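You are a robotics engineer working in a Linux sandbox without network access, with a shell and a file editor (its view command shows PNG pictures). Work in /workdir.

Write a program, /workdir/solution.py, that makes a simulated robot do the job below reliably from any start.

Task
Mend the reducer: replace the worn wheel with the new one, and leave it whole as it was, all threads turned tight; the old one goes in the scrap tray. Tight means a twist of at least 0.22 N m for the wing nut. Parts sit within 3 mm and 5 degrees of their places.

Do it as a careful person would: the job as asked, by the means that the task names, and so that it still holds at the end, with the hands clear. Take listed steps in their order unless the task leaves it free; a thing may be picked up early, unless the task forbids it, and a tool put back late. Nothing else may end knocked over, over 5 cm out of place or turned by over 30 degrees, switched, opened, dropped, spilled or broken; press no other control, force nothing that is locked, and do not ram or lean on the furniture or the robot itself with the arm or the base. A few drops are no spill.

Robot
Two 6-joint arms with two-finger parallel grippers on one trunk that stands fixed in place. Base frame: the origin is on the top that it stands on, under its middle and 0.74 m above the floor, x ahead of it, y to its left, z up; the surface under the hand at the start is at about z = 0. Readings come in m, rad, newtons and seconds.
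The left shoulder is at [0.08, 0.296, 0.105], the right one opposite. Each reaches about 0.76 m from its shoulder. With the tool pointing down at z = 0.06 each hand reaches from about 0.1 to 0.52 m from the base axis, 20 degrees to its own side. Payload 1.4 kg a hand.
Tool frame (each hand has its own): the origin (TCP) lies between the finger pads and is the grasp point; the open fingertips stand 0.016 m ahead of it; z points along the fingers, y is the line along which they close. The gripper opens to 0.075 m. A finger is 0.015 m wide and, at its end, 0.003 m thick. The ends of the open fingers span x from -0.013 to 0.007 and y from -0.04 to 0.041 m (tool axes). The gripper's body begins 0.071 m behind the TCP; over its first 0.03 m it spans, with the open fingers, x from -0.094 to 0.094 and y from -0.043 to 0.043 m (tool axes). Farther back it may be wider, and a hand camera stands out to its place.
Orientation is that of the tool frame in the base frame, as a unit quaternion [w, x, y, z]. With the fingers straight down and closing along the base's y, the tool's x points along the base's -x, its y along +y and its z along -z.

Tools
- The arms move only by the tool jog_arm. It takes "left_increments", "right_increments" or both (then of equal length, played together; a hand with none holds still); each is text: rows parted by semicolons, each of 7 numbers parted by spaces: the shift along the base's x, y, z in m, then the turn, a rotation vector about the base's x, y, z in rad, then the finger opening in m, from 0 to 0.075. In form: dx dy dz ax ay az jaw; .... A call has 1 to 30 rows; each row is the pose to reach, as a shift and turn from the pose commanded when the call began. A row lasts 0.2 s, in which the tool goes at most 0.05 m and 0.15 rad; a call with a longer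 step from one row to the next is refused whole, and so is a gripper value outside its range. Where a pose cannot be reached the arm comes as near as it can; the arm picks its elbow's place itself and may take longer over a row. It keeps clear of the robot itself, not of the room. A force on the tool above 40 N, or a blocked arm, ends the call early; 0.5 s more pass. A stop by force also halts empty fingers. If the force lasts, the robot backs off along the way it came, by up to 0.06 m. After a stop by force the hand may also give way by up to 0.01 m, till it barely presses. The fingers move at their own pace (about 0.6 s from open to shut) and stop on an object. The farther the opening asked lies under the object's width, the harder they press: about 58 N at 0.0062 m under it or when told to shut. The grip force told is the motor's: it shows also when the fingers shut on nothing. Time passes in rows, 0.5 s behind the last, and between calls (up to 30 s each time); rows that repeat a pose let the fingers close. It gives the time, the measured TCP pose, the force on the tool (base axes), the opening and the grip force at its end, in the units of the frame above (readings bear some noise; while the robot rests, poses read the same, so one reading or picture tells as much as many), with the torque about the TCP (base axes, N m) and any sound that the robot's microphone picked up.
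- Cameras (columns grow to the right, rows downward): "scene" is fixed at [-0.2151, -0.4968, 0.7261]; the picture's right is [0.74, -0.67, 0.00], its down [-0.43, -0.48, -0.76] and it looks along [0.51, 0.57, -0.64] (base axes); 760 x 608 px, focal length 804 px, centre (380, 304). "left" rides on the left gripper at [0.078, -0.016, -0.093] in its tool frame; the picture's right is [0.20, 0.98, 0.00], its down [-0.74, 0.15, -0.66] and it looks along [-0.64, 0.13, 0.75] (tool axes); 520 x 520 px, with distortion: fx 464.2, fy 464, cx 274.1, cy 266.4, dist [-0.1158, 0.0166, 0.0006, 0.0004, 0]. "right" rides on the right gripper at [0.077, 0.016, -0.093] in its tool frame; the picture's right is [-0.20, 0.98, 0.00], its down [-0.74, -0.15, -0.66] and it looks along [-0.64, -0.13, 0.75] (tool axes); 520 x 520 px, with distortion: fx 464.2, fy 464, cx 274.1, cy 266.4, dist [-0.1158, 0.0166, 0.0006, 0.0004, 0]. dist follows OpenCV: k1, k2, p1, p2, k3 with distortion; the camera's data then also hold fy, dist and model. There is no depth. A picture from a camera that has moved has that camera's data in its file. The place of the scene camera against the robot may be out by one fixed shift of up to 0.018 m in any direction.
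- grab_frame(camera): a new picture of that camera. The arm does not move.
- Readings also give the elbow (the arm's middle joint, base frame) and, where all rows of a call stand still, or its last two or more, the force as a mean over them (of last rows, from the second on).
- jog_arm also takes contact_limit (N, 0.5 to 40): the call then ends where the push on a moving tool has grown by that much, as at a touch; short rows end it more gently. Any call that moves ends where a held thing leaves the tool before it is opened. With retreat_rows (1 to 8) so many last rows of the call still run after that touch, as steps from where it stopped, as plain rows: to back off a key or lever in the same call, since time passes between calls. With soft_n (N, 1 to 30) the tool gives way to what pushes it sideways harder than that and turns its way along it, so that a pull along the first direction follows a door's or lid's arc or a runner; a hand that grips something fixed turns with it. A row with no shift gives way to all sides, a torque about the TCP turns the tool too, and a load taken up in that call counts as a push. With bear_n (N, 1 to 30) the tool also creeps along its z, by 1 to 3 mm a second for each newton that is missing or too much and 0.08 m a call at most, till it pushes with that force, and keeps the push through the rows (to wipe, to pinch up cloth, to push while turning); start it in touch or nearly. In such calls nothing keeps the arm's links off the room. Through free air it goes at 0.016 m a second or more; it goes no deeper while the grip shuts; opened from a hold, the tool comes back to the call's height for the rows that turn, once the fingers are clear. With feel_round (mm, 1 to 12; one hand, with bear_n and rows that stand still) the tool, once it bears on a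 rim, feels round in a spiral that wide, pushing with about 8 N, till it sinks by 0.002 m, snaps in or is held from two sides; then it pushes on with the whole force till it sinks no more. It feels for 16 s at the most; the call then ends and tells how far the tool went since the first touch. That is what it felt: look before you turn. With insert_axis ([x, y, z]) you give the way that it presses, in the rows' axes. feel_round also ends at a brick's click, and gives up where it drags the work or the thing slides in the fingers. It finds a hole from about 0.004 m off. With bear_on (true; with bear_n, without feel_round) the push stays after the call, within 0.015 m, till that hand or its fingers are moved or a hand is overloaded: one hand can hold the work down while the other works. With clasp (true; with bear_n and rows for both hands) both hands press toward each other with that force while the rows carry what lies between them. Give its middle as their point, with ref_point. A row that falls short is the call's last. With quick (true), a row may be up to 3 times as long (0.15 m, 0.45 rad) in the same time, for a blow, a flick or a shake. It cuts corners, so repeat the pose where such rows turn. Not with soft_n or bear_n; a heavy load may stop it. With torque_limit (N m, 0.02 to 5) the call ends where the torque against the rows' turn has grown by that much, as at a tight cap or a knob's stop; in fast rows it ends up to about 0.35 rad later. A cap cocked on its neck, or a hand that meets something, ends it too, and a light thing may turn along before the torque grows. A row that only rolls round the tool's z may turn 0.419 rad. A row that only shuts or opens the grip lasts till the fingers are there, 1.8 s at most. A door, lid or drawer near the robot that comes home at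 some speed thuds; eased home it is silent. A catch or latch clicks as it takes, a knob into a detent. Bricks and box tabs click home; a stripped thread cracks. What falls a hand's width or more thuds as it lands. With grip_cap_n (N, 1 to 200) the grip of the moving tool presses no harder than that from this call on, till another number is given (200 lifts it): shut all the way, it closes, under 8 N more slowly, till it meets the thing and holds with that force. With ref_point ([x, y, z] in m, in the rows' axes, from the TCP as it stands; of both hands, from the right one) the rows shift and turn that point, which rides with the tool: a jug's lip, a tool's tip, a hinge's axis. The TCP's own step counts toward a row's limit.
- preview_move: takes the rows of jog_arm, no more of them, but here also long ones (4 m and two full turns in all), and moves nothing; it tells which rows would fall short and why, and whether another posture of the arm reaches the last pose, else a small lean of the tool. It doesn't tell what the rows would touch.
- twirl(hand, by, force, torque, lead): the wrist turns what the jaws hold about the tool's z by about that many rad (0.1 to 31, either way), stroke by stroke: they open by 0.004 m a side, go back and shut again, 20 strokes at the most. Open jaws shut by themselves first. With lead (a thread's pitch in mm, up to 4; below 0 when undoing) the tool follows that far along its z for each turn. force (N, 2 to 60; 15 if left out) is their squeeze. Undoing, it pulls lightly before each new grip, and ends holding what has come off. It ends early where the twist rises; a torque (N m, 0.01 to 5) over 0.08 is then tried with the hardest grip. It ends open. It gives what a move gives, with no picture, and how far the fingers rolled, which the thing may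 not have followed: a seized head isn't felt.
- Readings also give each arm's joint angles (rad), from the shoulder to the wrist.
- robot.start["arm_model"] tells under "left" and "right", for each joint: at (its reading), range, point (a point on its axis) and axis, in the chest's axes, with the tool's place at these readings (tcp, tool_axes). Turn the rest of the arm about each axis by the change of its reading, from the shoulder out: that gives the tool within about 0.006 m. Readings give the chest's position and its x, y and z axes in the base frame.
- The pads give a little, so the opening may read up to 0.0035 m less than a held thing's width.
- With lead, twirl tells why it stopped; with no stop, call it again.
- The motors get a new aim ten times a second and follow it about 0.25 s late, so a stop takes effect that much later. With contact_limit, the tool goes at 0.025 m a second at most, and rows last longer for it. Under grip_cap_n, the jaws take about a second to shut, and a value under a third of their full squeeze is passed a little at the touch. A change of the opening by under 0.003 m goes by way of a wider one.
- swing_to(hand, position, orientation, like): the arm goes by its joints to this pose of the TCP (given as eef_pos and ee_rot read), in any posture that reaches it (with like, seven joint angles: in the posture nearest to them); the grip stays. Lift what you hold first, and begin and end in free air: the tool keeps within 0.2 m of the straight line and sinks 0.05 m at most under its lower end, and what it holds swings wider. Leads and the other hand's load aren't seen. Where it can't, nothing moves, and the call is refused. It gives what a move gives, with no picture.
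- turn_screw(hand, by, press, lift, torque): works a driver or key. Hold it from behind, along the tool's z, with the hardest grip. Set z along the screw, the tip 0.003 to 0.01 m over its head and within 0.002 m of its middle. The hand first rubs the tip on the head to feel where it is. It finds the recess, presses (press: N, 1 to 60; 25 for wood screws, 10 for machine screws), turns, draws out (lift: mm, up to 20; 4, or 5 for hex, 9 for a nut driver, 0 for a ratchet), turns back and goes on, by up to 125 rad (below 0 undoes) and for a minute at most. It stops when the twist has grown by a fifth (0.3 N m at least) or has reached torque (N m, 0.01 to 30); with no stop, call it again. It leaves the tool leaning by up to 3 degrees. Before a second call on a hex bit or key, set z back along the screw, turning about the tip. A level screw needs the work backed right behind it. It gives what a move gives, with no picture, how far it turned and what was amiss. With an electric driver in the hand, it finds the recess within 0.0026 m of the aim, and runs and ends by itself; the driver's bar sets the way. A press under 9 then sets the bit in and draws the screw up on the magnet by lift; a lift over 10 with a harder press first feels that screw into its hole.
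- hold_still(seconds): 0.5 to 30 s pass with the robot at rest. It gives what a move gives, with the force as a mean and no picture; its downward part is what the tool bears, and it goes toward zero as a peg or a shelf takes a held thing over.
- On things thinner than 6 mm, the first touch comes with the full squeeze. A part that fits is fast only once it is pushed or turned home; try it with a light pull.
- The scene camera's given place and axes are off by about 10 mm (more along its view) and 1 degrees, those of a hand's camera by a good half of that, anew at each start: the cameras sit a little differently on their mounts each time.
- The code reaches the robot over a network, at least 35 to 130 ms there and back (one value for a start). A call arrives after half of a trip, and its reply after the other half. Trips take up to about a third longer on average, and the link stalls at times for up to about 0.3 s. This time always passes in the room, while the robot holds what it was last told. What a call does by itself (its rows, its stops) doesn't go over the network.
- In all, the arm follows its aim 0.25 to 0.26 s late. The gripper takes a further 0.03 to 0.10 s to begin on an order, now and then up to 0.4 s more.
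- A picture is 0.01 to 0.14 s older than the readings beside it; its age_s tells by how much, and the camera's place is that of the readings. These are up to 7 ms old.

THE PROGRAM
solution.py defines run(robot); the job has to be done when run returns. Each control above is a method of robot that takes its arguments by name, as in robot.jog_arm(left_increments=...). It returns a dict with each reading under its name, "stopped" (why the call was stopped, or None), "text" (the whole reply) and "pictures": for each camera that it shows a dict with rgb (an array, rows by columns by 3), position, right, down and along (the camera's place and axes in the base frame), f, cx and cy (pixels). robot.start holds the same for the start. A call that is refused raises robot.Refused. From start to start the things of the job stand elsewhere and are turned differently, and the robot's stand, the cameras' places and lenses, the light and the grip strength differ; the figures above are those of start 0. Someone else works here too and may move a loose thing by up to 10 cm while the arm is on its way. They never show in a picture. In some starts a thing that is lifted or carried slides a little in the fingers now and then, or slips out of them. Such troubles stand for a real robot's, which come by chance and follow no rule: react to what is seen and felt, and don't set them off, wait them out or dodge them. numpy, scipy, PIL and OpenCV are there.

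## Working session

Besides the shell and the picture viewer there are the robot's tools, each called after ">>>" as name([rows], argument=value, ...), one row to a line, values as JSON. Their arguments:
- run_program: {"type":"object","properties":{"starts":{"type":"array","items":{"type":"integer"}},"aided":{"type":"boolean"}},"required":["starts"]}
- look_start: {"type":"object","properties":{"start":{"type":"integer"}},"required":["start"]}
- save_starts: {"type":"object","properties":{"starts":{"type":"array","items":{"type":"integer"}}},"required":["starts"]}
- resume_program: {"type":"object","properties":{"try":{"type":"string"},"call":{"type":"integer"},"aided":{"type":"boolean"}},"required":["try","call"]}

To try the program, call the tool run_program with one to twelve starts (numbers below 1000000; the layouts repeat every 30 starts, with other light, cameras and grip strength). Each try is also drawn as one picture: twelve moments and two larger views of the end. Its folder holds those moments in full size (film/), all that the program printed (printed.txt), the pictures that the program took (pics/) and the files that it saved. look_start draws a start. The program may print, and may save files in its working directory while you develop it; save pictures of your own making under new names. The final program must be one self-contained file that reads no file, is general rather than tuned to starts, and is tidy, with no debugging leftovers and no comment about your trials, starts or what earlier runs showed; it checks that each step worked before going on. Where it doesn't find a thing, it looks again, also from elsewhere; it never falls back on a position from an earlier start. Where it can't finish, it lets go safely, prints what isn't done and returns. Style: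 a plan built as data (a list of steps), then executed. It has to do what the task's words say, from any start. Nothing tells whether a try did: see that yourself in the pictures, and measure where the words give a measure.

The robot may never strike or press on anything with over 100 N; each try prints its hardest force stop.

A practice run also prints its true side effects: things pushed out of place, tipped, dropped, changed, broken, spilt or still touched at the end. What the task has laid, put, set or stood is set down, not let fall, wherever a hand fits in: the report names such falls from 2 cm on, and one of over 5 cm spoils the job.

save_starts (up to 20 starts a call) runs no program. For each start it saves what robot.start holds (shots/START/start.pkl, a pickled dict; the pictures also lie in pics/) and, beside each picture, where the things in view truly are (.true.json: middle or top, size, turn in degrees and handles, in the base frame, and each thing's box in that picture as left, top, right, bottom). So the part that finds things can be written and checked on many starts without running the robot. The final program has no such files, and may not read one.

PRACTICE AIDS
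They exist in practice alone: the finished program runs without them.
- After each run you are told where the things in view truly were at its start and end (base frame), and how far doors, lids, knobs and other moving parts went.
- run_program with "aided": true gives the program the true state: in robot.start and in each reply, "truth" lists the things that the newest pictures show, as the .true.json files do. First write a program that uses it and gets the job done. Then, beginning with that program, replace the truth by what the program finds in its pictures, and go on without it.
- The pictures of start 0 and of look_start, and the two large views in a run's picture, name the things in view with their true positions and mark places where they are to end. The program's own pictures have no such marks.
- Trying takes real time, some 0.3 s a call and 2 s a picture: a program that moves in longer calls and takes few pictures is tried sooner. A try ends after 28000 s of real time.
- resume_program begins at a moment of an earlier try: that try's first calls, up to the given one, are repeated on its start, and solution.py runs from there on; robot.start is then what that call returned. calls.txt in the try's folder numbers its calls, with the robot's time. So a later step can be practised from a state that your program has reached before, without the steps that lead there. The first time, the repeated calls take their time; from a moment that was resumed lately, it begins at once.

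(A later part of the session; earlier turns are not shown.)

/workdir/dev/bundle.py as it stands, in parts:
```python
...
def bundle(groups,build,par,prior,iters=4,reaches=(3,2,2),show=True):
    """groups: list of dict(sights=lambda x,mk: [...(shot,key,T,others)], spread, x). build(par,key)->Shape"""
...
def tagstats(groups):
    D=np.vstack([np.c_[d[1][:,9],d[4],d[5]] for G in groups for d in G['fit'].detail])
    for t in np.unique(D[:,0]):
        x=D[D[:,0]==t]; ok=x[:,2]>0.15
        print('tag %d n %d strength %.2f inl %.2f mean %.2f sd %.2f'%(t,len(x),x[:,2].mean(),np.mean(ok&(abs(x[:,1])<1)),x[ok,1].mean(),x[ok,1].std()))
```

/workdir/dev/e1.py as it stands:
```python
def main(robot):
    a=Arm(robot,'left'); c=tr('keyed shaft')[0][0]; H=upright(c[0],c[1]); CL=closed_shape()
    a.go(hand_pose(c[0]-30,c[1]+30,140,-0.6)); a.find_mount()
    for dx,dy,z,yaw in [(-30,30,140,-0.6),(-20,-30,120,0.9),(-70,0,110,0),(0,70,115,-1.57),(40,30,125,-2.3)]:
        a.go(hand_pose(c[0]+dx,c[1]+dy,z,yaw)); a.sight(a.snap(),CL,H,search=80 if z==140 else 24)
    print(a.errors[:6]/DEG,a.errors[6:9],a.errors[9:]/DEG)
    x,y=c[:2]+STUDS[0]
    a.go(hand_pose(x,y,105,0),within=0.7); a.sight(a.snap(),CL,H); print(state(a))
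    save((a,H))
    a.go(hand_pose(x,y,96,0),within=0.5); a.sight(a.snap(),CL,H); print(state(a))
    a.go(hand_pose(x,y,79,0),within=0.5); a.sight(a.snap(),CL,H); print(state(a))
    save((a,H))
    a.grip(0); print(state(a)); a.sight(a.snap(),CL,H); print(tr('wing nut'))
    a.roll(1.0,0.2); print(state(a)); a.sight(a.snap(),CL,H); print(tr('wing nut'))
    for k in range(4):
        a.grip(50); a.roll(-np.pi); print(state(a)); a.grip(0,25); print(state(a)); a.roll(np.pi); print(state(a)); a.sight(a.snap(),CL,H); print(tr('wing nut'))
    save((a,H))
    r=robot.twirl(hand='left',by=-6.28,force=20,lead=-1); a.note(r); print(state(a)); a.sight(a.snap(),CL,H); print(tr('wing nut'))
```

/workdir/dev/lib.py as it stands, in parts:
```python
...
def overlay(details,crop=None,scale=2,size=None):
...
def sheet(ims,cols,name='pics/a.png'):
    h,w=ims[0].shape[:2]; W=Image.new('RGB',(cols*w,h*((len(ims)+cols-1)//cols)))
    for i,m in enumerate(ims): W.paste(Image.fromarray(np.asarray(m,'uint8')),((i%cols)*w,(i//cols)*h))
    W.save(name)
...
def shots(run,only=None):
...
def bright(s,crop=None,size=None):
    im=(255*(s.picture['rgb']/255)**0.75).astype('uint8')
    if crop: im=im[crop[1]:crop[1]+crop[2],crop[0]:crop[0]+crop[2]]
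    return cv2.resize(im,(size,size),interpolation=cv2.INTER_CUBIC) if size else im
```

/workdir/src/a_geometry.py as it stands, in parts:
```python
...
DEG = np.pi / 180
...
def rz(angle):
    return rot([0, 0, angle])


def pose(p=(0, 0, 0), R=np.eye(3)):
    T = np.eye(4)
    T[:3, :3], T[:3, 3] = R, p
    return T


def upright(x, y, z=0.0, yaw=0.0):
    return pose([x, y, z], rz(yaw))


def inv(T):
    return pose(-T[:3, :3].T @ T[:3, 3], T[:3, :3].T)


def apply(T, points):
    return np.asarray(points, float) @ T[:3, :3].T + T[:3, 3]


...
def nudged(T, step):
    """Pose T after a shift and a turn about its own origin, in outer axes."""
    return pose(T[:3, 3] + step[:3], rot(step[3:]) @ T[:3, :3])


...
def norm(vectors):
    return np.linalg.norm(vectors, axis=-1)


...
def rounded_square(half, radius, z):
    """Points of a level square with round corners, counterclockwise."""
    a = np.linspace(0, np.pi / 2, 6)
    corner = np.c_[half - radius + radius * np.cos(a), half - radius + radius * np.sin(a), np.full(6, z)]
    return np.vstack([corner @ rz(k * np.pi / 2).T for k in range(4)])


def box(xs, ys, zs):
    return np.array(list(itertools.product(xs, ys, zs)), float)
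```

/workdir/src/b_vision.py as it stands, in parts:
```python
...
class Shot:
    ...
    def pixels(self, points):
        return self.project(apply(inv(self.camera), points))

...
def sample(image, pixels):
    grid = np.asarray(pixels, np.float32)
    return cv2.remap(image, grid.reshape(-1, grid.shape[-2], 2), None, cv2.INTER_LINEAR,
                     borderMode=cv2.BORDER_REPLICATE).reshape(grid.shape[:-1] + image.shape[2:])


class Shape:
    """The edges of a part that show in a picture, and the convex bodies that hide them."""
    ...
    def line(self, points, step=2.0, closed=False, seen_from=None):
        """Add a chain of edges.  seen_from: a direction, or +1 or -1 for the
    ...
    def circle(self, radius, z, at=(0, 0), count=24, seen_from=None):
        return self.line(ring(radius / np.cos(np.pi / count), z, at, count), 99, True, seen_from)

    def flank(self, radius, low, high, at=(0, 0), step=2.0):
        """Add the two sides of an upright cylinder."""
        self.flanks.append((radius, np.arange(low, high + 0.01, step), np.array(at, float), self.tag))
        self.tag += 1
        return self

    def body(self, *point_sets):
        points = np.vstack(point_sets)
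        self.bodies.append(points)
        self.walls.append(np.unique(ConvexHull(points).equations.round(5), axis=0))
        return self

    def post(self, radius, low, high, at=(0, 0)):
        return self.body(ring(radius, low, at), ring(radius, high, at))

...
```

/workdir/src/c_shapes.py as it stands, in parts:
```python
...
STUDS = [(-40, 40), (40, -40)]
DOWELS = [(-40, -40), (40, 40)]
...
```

View /workdir/pics/a.png

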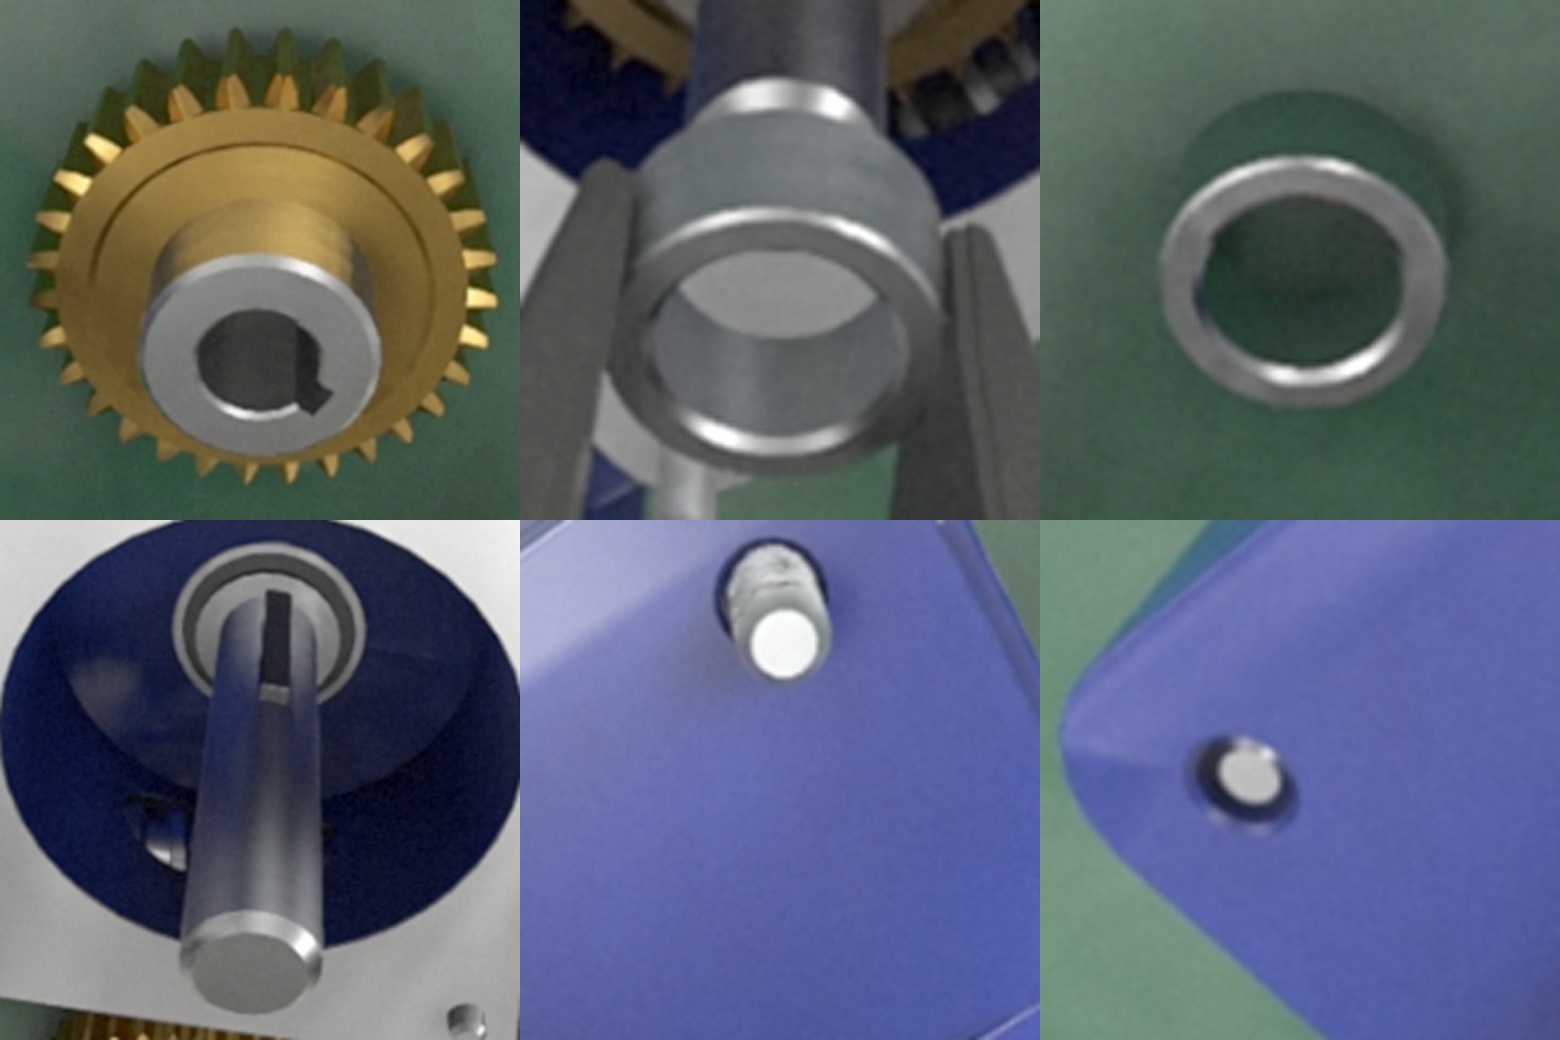

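```bash
cd /workdir && cat > dev/parts1.py <<'E'
exec(open('dev/lib.py').read()); exec(open('dev/bundle.py').read())
S=shots('015_start15'); S.update(shots('014_start15'))
def group(s,T,cz,sp=(1,1,1,.3,.3,.3),others=(),key=0):
    C=pose([0,0,cz]); E=inv(s.camera)@T@C
    return dict(sights=lambda x:[(s,key,E@nudged(np.eye(4),x)@inv(C),others)],spread=np.array(sp)*[1,1,1,DEG,DEG,DEG],x=np.zeros(6))
def housing(p,key):
    s=Shape()
    s.line(rounded_square(p['half'],p['rc'],52),3,True).circle(p['ro'],p['zo'],count=64)
    s.circle(p['r1'],p['z1'],seen_from=1).circle(p['r2'],p['z2'],seen_from=-1).flank(p['r3'],64,88)
    s.line([(-52.3, -22.2, 10.15), (-52.3, 22.2, 10.15), (-52.3, 22.2, 42.8), (-52.3, -22.2, 42.8)], 3, True, [-1, 0, -0.2])
    for at in DOWELS: s.circle(p['rd'],52,at,12,seen_from=1)
    for at in STUDS: s.circle(p['rs'],p['zs'],at,12).flank(p['rs2'],54,69,at).post(3,52,70,at)
    s.post(7.5,20,88.7).body(rounded_square(51.5,10,0),rounded_square(51.5,10,51)).body(box((17, 66), (-76, -50), (0, 48)))
    return s
if __name__=='__main__':
    H=upright(220,150)
    G=[group(S[n],H,55) for n in (187,189,191,193,195,197,199,201,203,230,236,241,266,268,270,272,274,276,278)]
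    par=dict(half=51.3,rc=10.5,ro=33,zo=52,r1=5.9,z1=90.3,r2=7.5,z2=88.7,r3=7.5,rd=3,rs=2,zs=71,rs2=3)
    bundle(G,housing,par,{k:1 for k in par},2,(8,5,4))
    bundle(G,housing,par,{k:1 for k in par},4); tagstats(G)
    for g in G: print(g['x']/[1,1,1,DEG,DEG,DEG],'%.2f'%g['fit'].score)
    sheet([overlay(G[i]['fit'].detail,size=500) for i in (0,3,8,11,16,18)],3)
E
time python3 dev/parts1.py
```

```text
half=51.16(0.02) rc=10.22(0.10) ro=33.86(0.02) zo=51.82(0.04) r1=6.01(0.07) z1=90.27(0.12) r2=7.47(0.05) z2=88.61(0.10) r3=7.53(0.02) rd=2.83(0.04) rs=2.03(0.03) zs=71.04(0.07) rs2=2.94(0.02) score 0.870 last step 0.419
half=51.13(0.02) rc=10.16(0.11) ro=33.88(0.02) zo=51.94(0.04) r1=5.99(0.07) z1=90.21(0.12) r2=7.48(0.05) z2=88.56(0.10) r3=7.52(0.02) rd=2.84(0.04) rs=2.00(0.03) zs=71.07(0.07) rs2=2.97(0.02) score 0.902 last step 0.003
tag 0 n 1942 strength 0.85 inl 0.98 mean 0.04 sd 0.27
tag 1 n 1052 strength 0.90 inl 1.00 mean -0.01 sd 0.20
tag 2 n 218 strength 0.55 inl 0.87 mean 0.03 sd 0.34
tag 3 n 243 strength 0.72 inl 0.89 mean -0.02 sd 0.55
tag 4 n 494 strength 0.75 inl 0.88 mean -0.00 sd 0.61
tag 5 n 226 strength 0.86 inl 1.00 mean 0.08 sd 0.31
tag 6 n 95 strength 0.79 inl 0.99 mean -0.03 sd 0.31
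tag 7 n 106 strength 0.69 inl 0.92 mean -0.03 sd 0.36
tag 8 n 143 strength 0.71 inl 0.93 mean -0.08 sd 0.42
tag 9 n 199 strength 0.70 inl 0.85 mean 0.04 sd 0.53
tag 10 n 179 strength 0.59 inl 0.79 mean 0.20 sd 0.67
tag 11 n 253 strength 0.53 inl 0.69 mean 0.28 sd 0.71
[-0.35 -0.54  0.16  0.03  0.08 -0.04] 0.89
[ 0.43  0.16  0.   -0.01 -0.08  0.19] 0.93
[ 0.13 -0.44 -0.07  0.02  0.1   0.1 ] 0.88
[ 0.33  0.62 -0.23  0.15  0.03  0.06] 0.94
[ 0.27 -0.09 -0.13  0.   -0.03 -0.02] 0.91
[ 0.33  0.43  0.06  0.06 -0.04  0.02] 0.89
[-0.13 -0.27  0.18  0.05  0.06 -0.02] 0.89
[ 0.11  0.39 -0.02  0.13  0.04  0.06] 0.90
[-0.16  0.37  0.06  0.02 -0.04  0.01] 0.90
[-0.51 -1.01  0.17 -0.12  0.02 -0.09] 0.88
[-0.21 -0.82  0.25 -0.14 -0.01 -0.07] 0.90
[-0.   -0.37  0.21 -0.1  -0.1  -0.08] 0.87
[ 0.2  -0.65  0.05 -0.03  0.05  0.06] 0.94
[-0.21 -0.73 -0.21  0.09  0.05 -0.16] 0.91
[-0.05 -0.74  0.02  0.02  0.15  0.01] 0.88
[-0.09  0.31  0.3   0.13  0.15  0.05] 0.94
[-0.12  0.11 -0.11  0.18  0.18  0.14] 0.87
[ 0.2  -0.13 -0.1   0.03  0.02  0.01] 0.89
[ 0.4   0.25  0.18  0.11 -0.05  0.1 ] 0.91
real	0m3.629s
user	0m3.586s
sys	0m0.227s
```

View /workdir/pics/a.png

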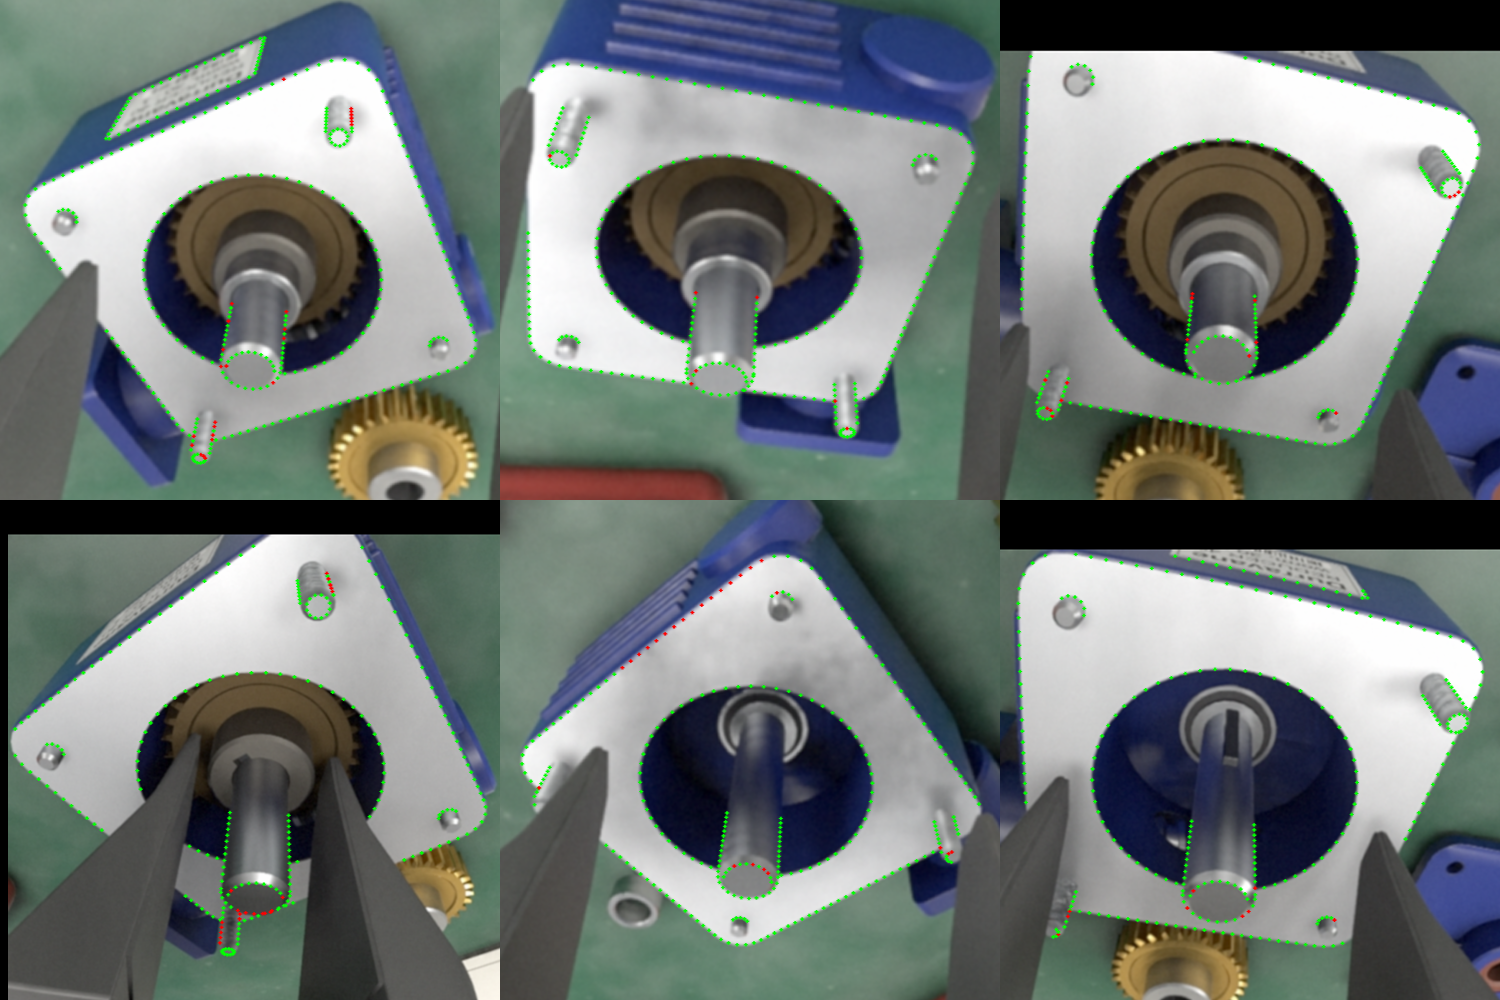

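```bash
cd /workdir && cat > dev/parts2.py <<'E'
__name__='x'; exec(open('dev/parts1.py').read())
S.update(shots('013_start15'))
def TT(s,name,i=0):
    t=[t for t in s.truth if t['name']==name and 'centre' in t][i]; c=np.array(t['centre'])*1000
    return upright(c[0],c[1],c[2]-500*t['size'][2],t['yaw']*DEG)
def wheel(p,key):
    s=Shape()
    s.circle(p['h1'],p['zh1'],count=48,seen_from=1).circle(p['h2'],32,count=48,seen_from=-1)
    a=np.linspace(0.33,2*np.pi-0.33,28); s.line(np.c_[p['b1']*np.cos(a),p['b1']*np.sin(a),np.full(28,p['zb1'])],9,seen_from=1)
    s.line(np.c_[p['b2']*np.cos(a),p['b2']*np.sin(a),np.full(28,p['zb2'])],9,seen_from=-1)
    s.line([(8.4,-p['kw'],32),(10.2,-p['kw'],32)],.4).line([(p['kr'],-2,32),(p['kr'],2,32)],.5).line([(8.4,p['kw'],32),(10.2,p['kw'],32)],.4)
    s.circle(p['g'],p['zg'],count=48,seen_from=1)
    for k in range(30):
        s.tag=7; R=rz(k*12*DEG+p['ph']*DEG)
        s.line(np.array([(28,-p['t1'],p['zt1']),(30.6,-p['t2'],p['zt2'])])@R.T,1.3); s.tag=7; s.line(np.array([(28,p['t1'],p['zt1']),(30.6,p['t2'],p['zt2'])])@R.T,1.3)
    return s.post(14.5,16,31)
def spacer(p,key):
    s=Shape()
    s.circle(p['o1'],p['zo1'],count=40,seen_from=1).circle(p['o2'],p['zo2'],count=40,seen_from=-1).circle(p['i1'],p['zi1'],count=32,seen_from=1).circle(p['i2'],p['zi2'],count=32,seen_from=-1)
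    return s.circle(11,0.5,count=40,seen_from=1).flank(11,2,10)
def cover(p,key):
    s=Shape()
    s.line(rounded_square(51.95, 11, 10), 3, True)
    s.circle(p['s1'],p['zs1'], count=32).circle(p['s2'], p['zs2']).circle(p['b1'], p['zb1'], seen_from=1).circle(p['b2'], 10, seen_from=1).circle(p['bo'],p['zbo'],seen_from=-1).circle(p['bo2'],p['zbo2'],seen_from=1)
    for at in DOWELS: s.circle(p['rd'],p['zd'],at,16)
    for at in STUDS: s.circle(p['rs'],p['zs'],at,16)
    return s.post(19,10,25)
def nut(p,key):
    s=Shape()
    s.circle(p['o1'],p['zo1'],seen_from=1).circle(p['o2'],p['zo2'],seen_from=-1).circle(p['i1'],p['zi1'],count=16).circle(p['o3'],p['zo3'],seen_from=1)
    return s
w=sys.argv[1]
if w=='wheel':
    G=[group(S[n],TT(S[n],'new wheel'),24) for n in (281,283,285,287,289,197,215,187)]
    par=dict(h1=15,zh1=31,h2=14.3,b1=7.9,zb1=31.3,b2=7.9,zb2=31.2,kw=2.3,kr=10.5,g=22,zg=16,ph=0,t1=1.5,t2=.7,zt1=15.5,zt2=14.5); f=wheel
if w=='spacer':
    G=[group(S[n],TT(S[n],'steel spacer'),10) for n in (215,220,222,224,226)]
    par=dict(o1=11,zo1=11.5,o2=10.8,zo2=11.8,i1=8,zi1=11.6,i2=7.9,zi2=11.4); f=spacer
if w=='cover':
    G=[group(S[n],TT(S[n],'side cover'),15) for n in (170,172,179,181,183,185,189,187)]
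    par=dict(s1=12.9,zs1=26.2,s2=9.45,zs2=26.2,b1=19,zb1=25.2,b2=18.85,bo=8,zbo=24.7,bo2=8,zbo2=24.7,rd=3.3,zd=9.5,rs=3.7,zs=9.5); f=cover
bundle(G,f,par,{k:1 for k in par},2,(5,4,3))
bundle(G,f,par,{k:1 for k in par},4); tagstats(G)
for g in G: print(g['x']/[1,1,1,DEG,DEG,DEG],'%.2f'%g['fit'].score)
sheet([overlay(g['fit'].detail,size=500) for g in G[1:4]],3,f'pics/{w}.png')
E
for w in wheel spacer cover; do python3 dev/parts2.py $w; done; python3 -c "
import cv2,numpy as np
cv2.imwrite('pics/a.png',np.vstack([cv2.imread(f'pics/{w}.png') for w in ('wheel','spacer','cover')]))"
```

```text
h1=14.96(0.08) zh1=30.91(0.19) h2=14.35(0.07) b1=7.91(0.09) zb1=31.77(0.21) b2=7.75(0.09) zb2=31.17(0.20) kw=2.29(0.06) kr=10.06(0.08) g=21.89(0.10) zg=17.17(0.28) ph=-0.37(0.12) t1=1.74(0.05) t2=0.91(0.05) zt1=16.29(0.13) zt2=16.70(0.14) score 0.789 last step 0.606
h1=14.99(0.08) zh1=30.93(0.19) h2=14.12(0.07) b1=7.98(0.10) zb1=31.87(0.22) b2=7.69(0.10) zb2=31.17(0.21) kw=2.28(0.06) kr=9.98(0.08) g=21.91(0.10) zg=17.15(0.29) ph=-0.40(0.12) t1=1.89(0.05) t2=0.95(0.05) zt1=16.57(0.14) zt2=16.61(0.14) score 0.843 last step 0.056
tag 0 n 175 strength 0.74 inl 0.98 mean 0.01 sd 0.24
tag 1 n 208 strength 0.70 inl 0.85 mean 0.20 sd 0.66
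tag 2 n 113 strength 0.86 inl 0.99 mean -0.08 sd 0.34
tag 3 n 103 strength 0.87 inl 1.00 mean -0.03 sd 0.29
tag 4 n 32 strength 0.82 inl 1.00 mean 0.14 sd 0.26
tag 5 n 64 strength 0.85 inl 1.00 mean -0.08 sd 0.20
tag 6 n 32 strength 0.78 inl 1.00 mean 0.15 sd 0.18
tag 7 n 1078 strength 0.76 inl 0.84 mean 0.02 sd 0.67
[ 0.16  0.15  0.21  0.04 -0.08 -0.12] 0.87
[ 0.29 -0.62  0.49  0.03 -0.12 -0.07] 0.84
[ 0.84 -0.1   0.8  -0.08 -0.09 -0.01] 0.86
[ 0.57 -0.24  0.27  0.05 -0.07 -0.08] 0.83
[ 0.42 -0.42  0.32  0.2  -0.09  0.06] 0.85
[ 0.64 -0.1   0.39  0.05 -0.08  0.02] 0.85
[ 0.4   0.31  0.1   0.02 -0.05 -0.01] 0.83
[-0.25 -0.98 -0.05 -0.03 -0.1  -0.02] 0.82
o1=11.00(0.13) zo1=11.50(0.28) o2=10.71(0.13) zo2=11.97(0.26) i1=7.87(0.13) zi1=11.53(0.28) i2=7.73(0.11) zi2=11.25(0.24) score 0.840 last step 0.156
o1=11.02(0.14) zo1=11.55(0.29) o2=10.68(0.14) zo2=12.00(0.26) i1=7.88(0.14) zi1=11.50(0.30) i2=7.70(0.12) zi2=11.22(0.24) score 0.844 last step 0.006
tag 0 n 70 strength 0.84 inl 1.00 mean -0.03 sd 0.23
tag 1 n 80 strength 0.68 inl 0.97 mean -0.04 sd 0.33
tag 2 n 72 strength 0.76 inl 0.90 mean -0.10 sd 0.59
tag 3 n 79 strength 0.74 inl 0.95 mean 0.07 sd 0.36
tag 4 n 78 strength 0.52 inl 0.82 mean 0.03 sd 0.43
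tag 5 n 20 strength 0.66 inl 0.50 mean -0.30 sd 0.97
[-0.17  0.09  0.48 -0.03  0.03  0.  ] 0.86
[ 0.09  0.83  0.46 -0.01  0.01 -0.  ] 0.76
[ 0.84 -0.14  0.23  0.02 -0.    0.  ] 0.87
[ 1.13 -0.48  0.01  0.02 -0.03 -0.  ] 0.85
[ 1.15  0.17 -0.09  0.04 -0.01 -0.  ] 0.88
s1=12.84(0.03) zs1=25.88(0.08) s2=9.40(0.05) zs2=25.80(0.10) b1=19.00(0.15) zb1=25.08(0.29) b2=18.88(0.06) bo=8.00(1.00) zbo=24.70(1.00) bo2=8.00(1.00) zbo2=24.70(1.00) rd=3.25(0.03) zd=9.77(0.09) rs=3.33(0.03) zs=9.52(0.07) score 0.867 last step 0.104
s1=12.84(0.03) zs1=25.87(0.08) s2=9.44(0.05) zs2=25.69(0.11) b1=19.02(0.15) zb1=25.11(0.30) b2=18.89(0.06) bo=8.00(1.00) zbo=24.70(1.00) bo2=8.00(1.00) zbo2=24.70(1.00) rd=3.23(0.04) zd=9.77(0.09) rs=3.33(0.03) zs=9.52(0.07) score 0.878 last step 0.042
tag 0 n 798 strength 0.67 inl 0.96 mean 0.02 sd 0.25
tag 1 n 237 strength 0.75 inl 1.00 mean 0.00 sd 0.28
tag 2 n 178 strength 0.46 inl 0.71 mean -0.13 sd 0.66
tag 3 n 69 strength 0.73 inl 0.94 mean -0.05 sd 0.43
tag 4 n 82 strength 0.59 inl 0.84 mean -0.06 sd 0.46
tag 7 n 81 strength 0.63 inl 0.78 mean 0.13 sd 0.62
tag 8 n 128 strength 0.83 inl 0.91 mean -0.13 sd 0.52
tag 9 n 112 strength 0.81 inl 0.98 mean -0.04 sd 0.36
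tag 10 n 128 strength 0.81 inl 0.93 mean 0.12 sd 0.52
[-0.59  0.14 -0.56 -0.12 -0.01 -0.11] 0.85
[-0.36  0.53  0.48 -0.2  -0.12 -0.04] 0.88
[-0.9  -0.37  0.94 -0.46 -0.1   0.02] 0.86
[-0.28 -0.58  0.18 -0.05  0.15  0.1 ] 0.88
[-0.94 -0.48  0.35  0.02  0.17  0.17] 0.92
[-0.42 -0.43  0.03 -0.05  0.15  0.24] 0.90
[ 0.03 -0.35 -0.36  0.04 -0.15  0.15] 0.84
[ 1.03 -0.72 -0.03 -0.07  0.04 -0.  ] 0.90
```

View /workdir/pics/a.png

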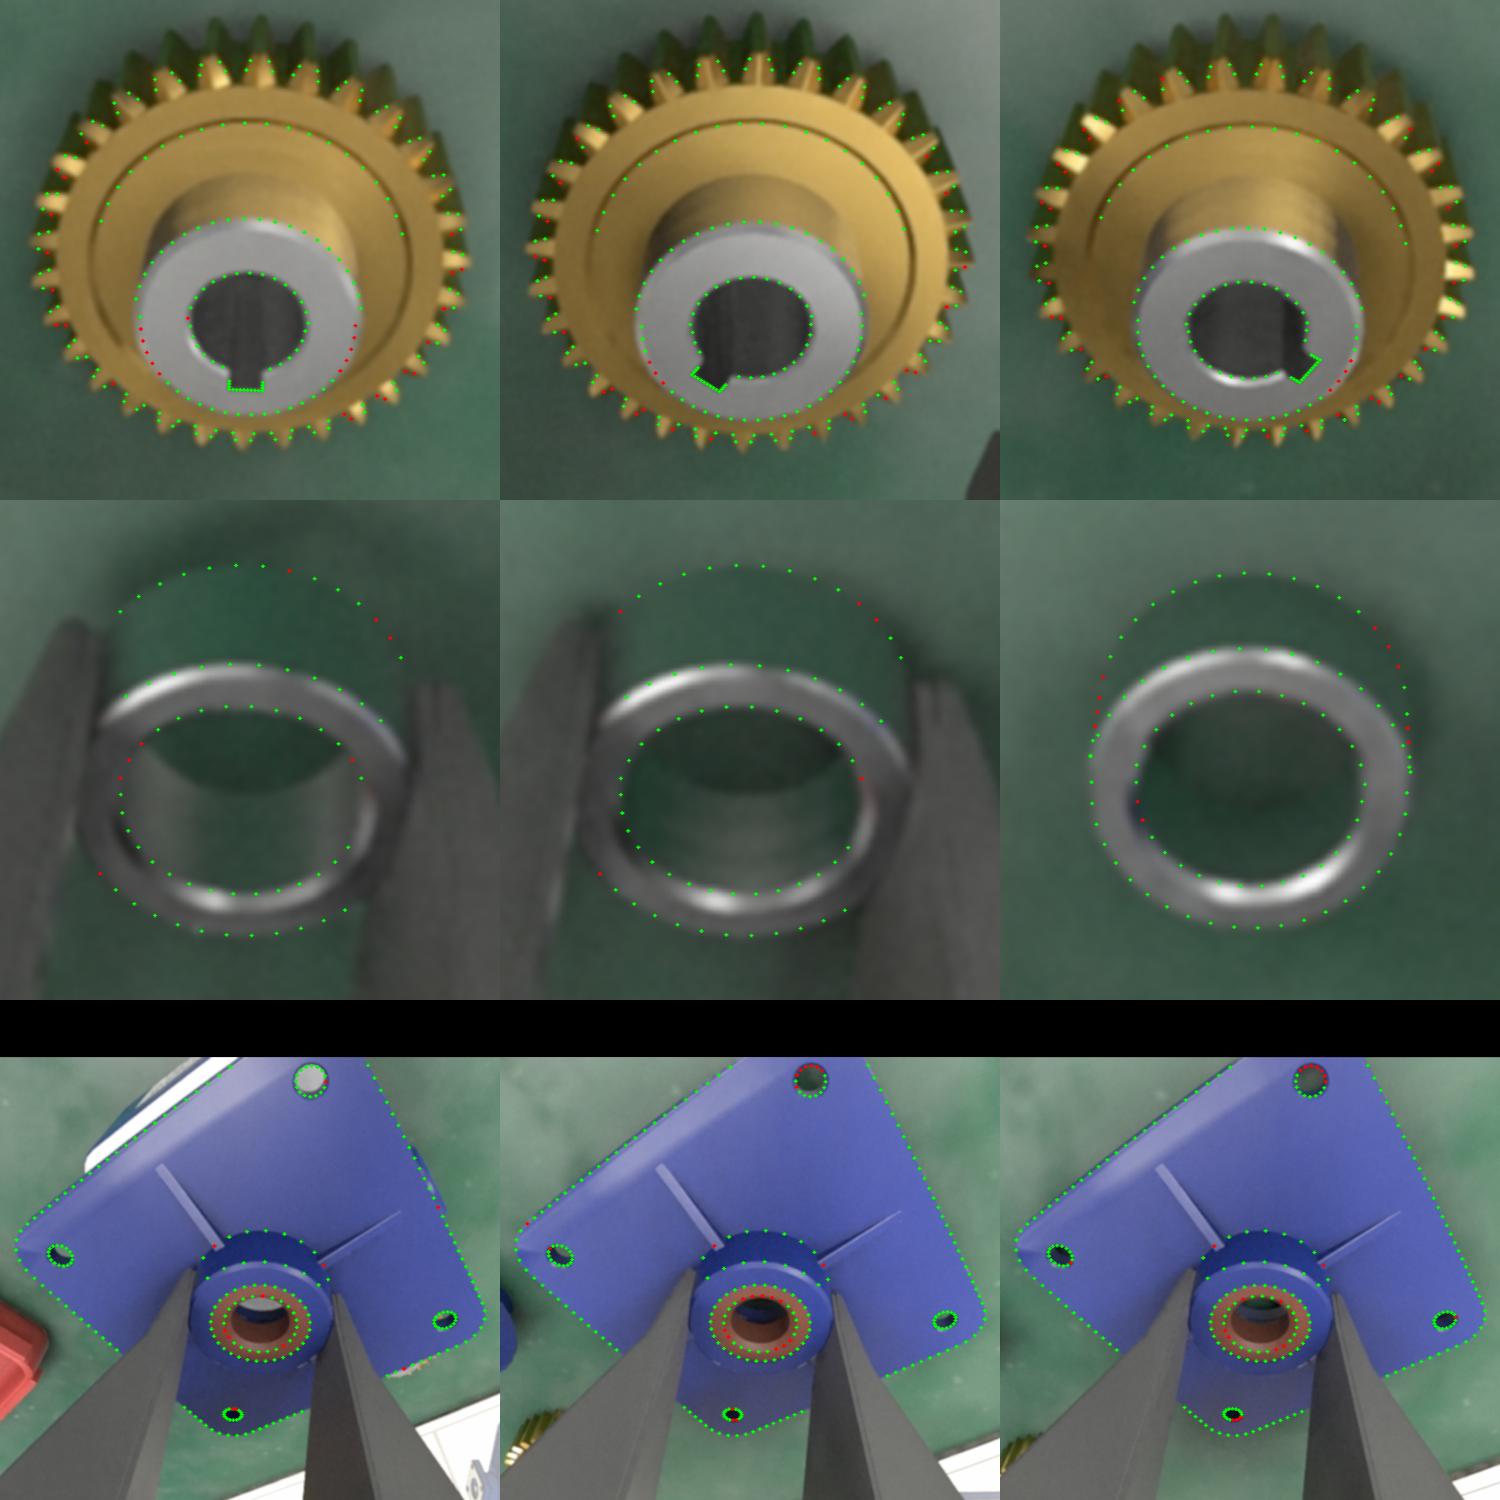

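```bash
cd /workdir && cat > dev/parts3.py <<'E'
import sys; sys.argv=['','none']
src=open('dev/parts2.py').read(); exec(src[:src.index("w=sys.argv[1]")])
S.update({1000+k:v for k,v in shots('007_start15').items()})
def nutpose(s,i):
    T=TT(s,'wing nut',i); return T
ims=[]
for n,i in [(1029,0),(1021,0),(1017,0),(92,0),(117,1),(193,0)]:
    s=S[n]; T=nutpose(s,i); c=s.pixels(apply(T,[0,0,12])); h=24*464/norm(s.camera[:3,3]-T[:3,3])
    sc=520/(2*h); M=np.array([[sc,0,-(c[0]-h)*sc],[0,sc,-(c[1]-h)*sc]]); im=cv2.warpAffine(bright(s),M,(520,520),flags=cv2.INTER_CUBIC); ims.append(im)
# rectified view on wing plane
for n,i in [(1029,0),(1025,0),(1013,0)]:
    s=S[n]; T=nutpose(s,i); side=np.sign(apply(inv(T),s.camera[:3,3])[1])
    X,Z=np.meshgrid(np.linspace(-20,20,520),np.linspace(30,-10,520))
    im=sample(bright(s),s.pixels(apply(T,np.dstack([X,0*X+1.5*side,Z])))).copy()
    for v in range(-20,21,5): cv2.line(im,(int((v+20)*13),0),(int((v+20)*13),520),(255,255,0),1); cv2.line(im,(0,int((v+20)*13)),(520,int((v+20)*13)),(255,255,0),1)
    ims.append(im)
sheet(ims,3)
E
python3 dev/parts3.py
```

```text
(no output)
```

View /workdir/pics/a.png

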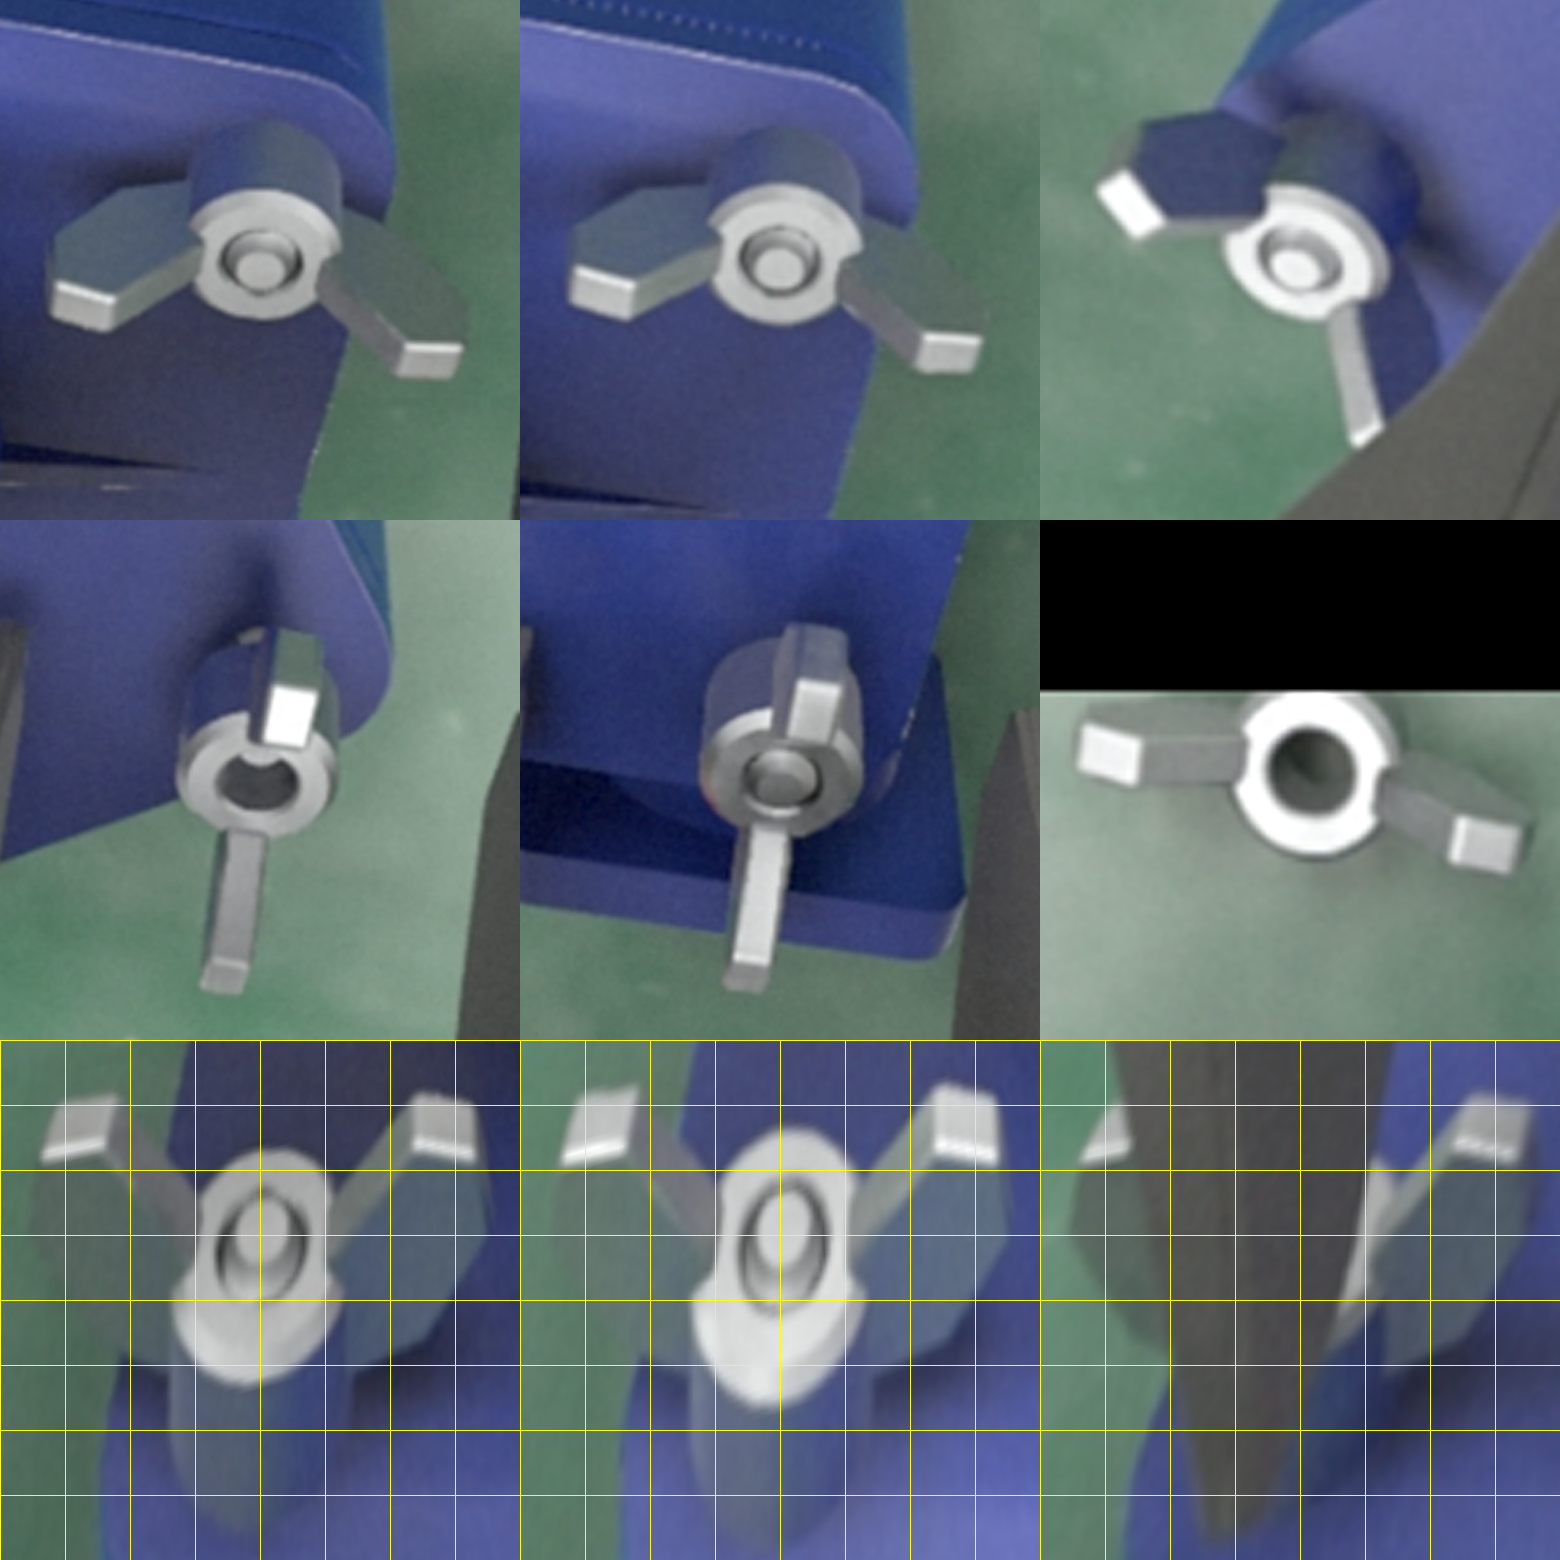

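```bash
cd /workdir && cat > dev/parts4.py <<'E'
src=open('dev/parts3.py').read(); exec(src[:src.index("ims=[]")])
def nut(p,key):
    s=Shape()
    s.circle(p['o1'],p['zo1'],count=32,seen_from=1).circle(p['o2'],p['zo2'],count=32,seen_from=-1).circle(p['i1'],p['zi1'],count=20).circle(6.9,0.2,seen_from=1)
    for e in (1,-1):
        t=p['t']; s.tag=4
        s.line(np.array([(p['x1'],-t,p['z1']),(p['x2'],-t,p['z2']),(p['x2'],t,p['z2']),(p['x1'],t,p['z1'])])*[e,e,1],1,True)
        for side in (1,-1):
            s.tag=5; s.line(np.array([(p['x0'],p['t2'],13.5),(p['x1'],p['t2'],p['z1'])])*[e,side,1],1.5)
        s.body(np.array([(x*e,y,z) for x,z in [(6,4),(12.5,7),(17.8,15),(16.3,20.8),(12.2,21.6),(5.3,12)] for y in(-1.4,1.4)]))
    return s.post(6.8,0,10.3)
L=[(1029,0),(1025,0),(1021,0),(1017,0),(1015,0),(1013,1),(92,0),(117,1),(114,1),(100,0),(104,0),(108,0),(189,0),(270,0),(187,0),(129,1),(135,1)]
G=[group(S[n],TT(S[n],'wing nut',i),12,(.7,.7,.7,.3,.3,.7)) for n,i in L]
par=dict(o1=6.9,zo1=10.5,o2=5.7,zo2=12,i1=3.2,zi1=11.8,t=1.5,t2=1.5,x0=6,x1=12,z1=22,x2=16.5,z2=21)
bundle(G,nut,par,{k:1 for k in par},2,(5,4,3))
bundle(G,nut,par,{k:1 for k in par},4); tagstats(G)
for g in G: print(g['x']/[1,1,1,DEG,DEG,DEG],'%.2f'%g['fit'].score,g['fit'].count)
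sheet([overlay(G[i]['fit'].detail,size=400) for i in (0,3,6,7,10,13,15,16)],4)
E
python3 dev/parts4.py
```

```text
o1=7.02(0.07) zo1=11.13(0.18) o2=6.13(0.08) zo2=12.30(0.17) i1=3.49(0.03) zi1=11.86(0.11) t=1.77(0.02) t2=1.63(0.03) x0=5.49(0.11) x1=12.14(0.05) z1=21.78(0.12) x2=16.85(0.05) z2=21.04(0.12) score 0.760 last step 0.189
o1=7.01(0.08) zo1=11.10(0.18) o2=6.12(0.09) zo2=12.32(0.18) i1=3.51(0.03) zi1=11.86(0.12) t=1.78(0.03) t2=1.60(0.03) x0=5.25(0.12) x1=11.95(0.05) z1=21.56(0.12) x2=16.86(0.05) z2=21.09(0.12) score 0.793 last step 0.012
tag 0 n 164 strength 0.74 inl 0.85 mean -0.02 sd 0.52
tag 1 n 196 strength 0.72 inl 0.78 mean 0.04 sd 0.70
tag 2 n 287 strength 0.79 inl 0.90 mean 0.01 sd 0.62
tag 3 n 137 strength 0.48 inl 0.79 mean 0.06 sd 0.53
tag 4 n 538 strength 0.78 inl 0.95 mean 0.02 sd 0.50
tag 5 n 415 strength 0.69 inl 0.80 mean -0.04 sd 0.75
[-0.1   0.27 -0.07  0.01 -0.04 -0.1 ] 0.72 123
[ 0.01  0.05 -0.    0.06 -0.03  0.01] 0.79 123
[-0.02  0.14 -0.04  0.04 -0.02  0.02] 0.80 123
[-0.02  0.05  0.03  0.03  0.02  0.14] 0.83 102
[-0.12  0.06 -0.14 -0.01 -0.05 -0.08] 0.80 45
[-0.04  0.02  0.03  0.01 -0.   -0.04] 0.85 46
[ 0.3  -0.14  0.04 -0.01 -0.05 -0.11] 0.77 120
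[-0.17  0.09  0.14  0.03 -0.12 -0.14] 0.74 120
[-0.22  0.03  0.18  0.   -0.13  0.13] 0.76 120
[ 0.12  0.   -0.18  0.02  0.01 -0.25] 0.75 99
[ 0.05  0.29  0.39 -0.05 -0.08 -0.35] 0.66 99
[ 0.11  0.37  0.37  0.01 -0.09  0.08] 0.85 119
[ 0.22 -0.07 -0.02  0.01  0.02 -0.03] 0.87 23
[ 0.36 -0.7  -0.44  0.03  0.01  0.02] 0.84 121
[ 0.26 -0.55 -0.13 -0.    0.02  0.13] 0.81 119
[ 0.84  0.5   0.7  -0.09 -0.01  0.06] 0.82 117
[-0.38 -0.73  0.62  0.12 -0.02 -0.12] 0.81 118
```

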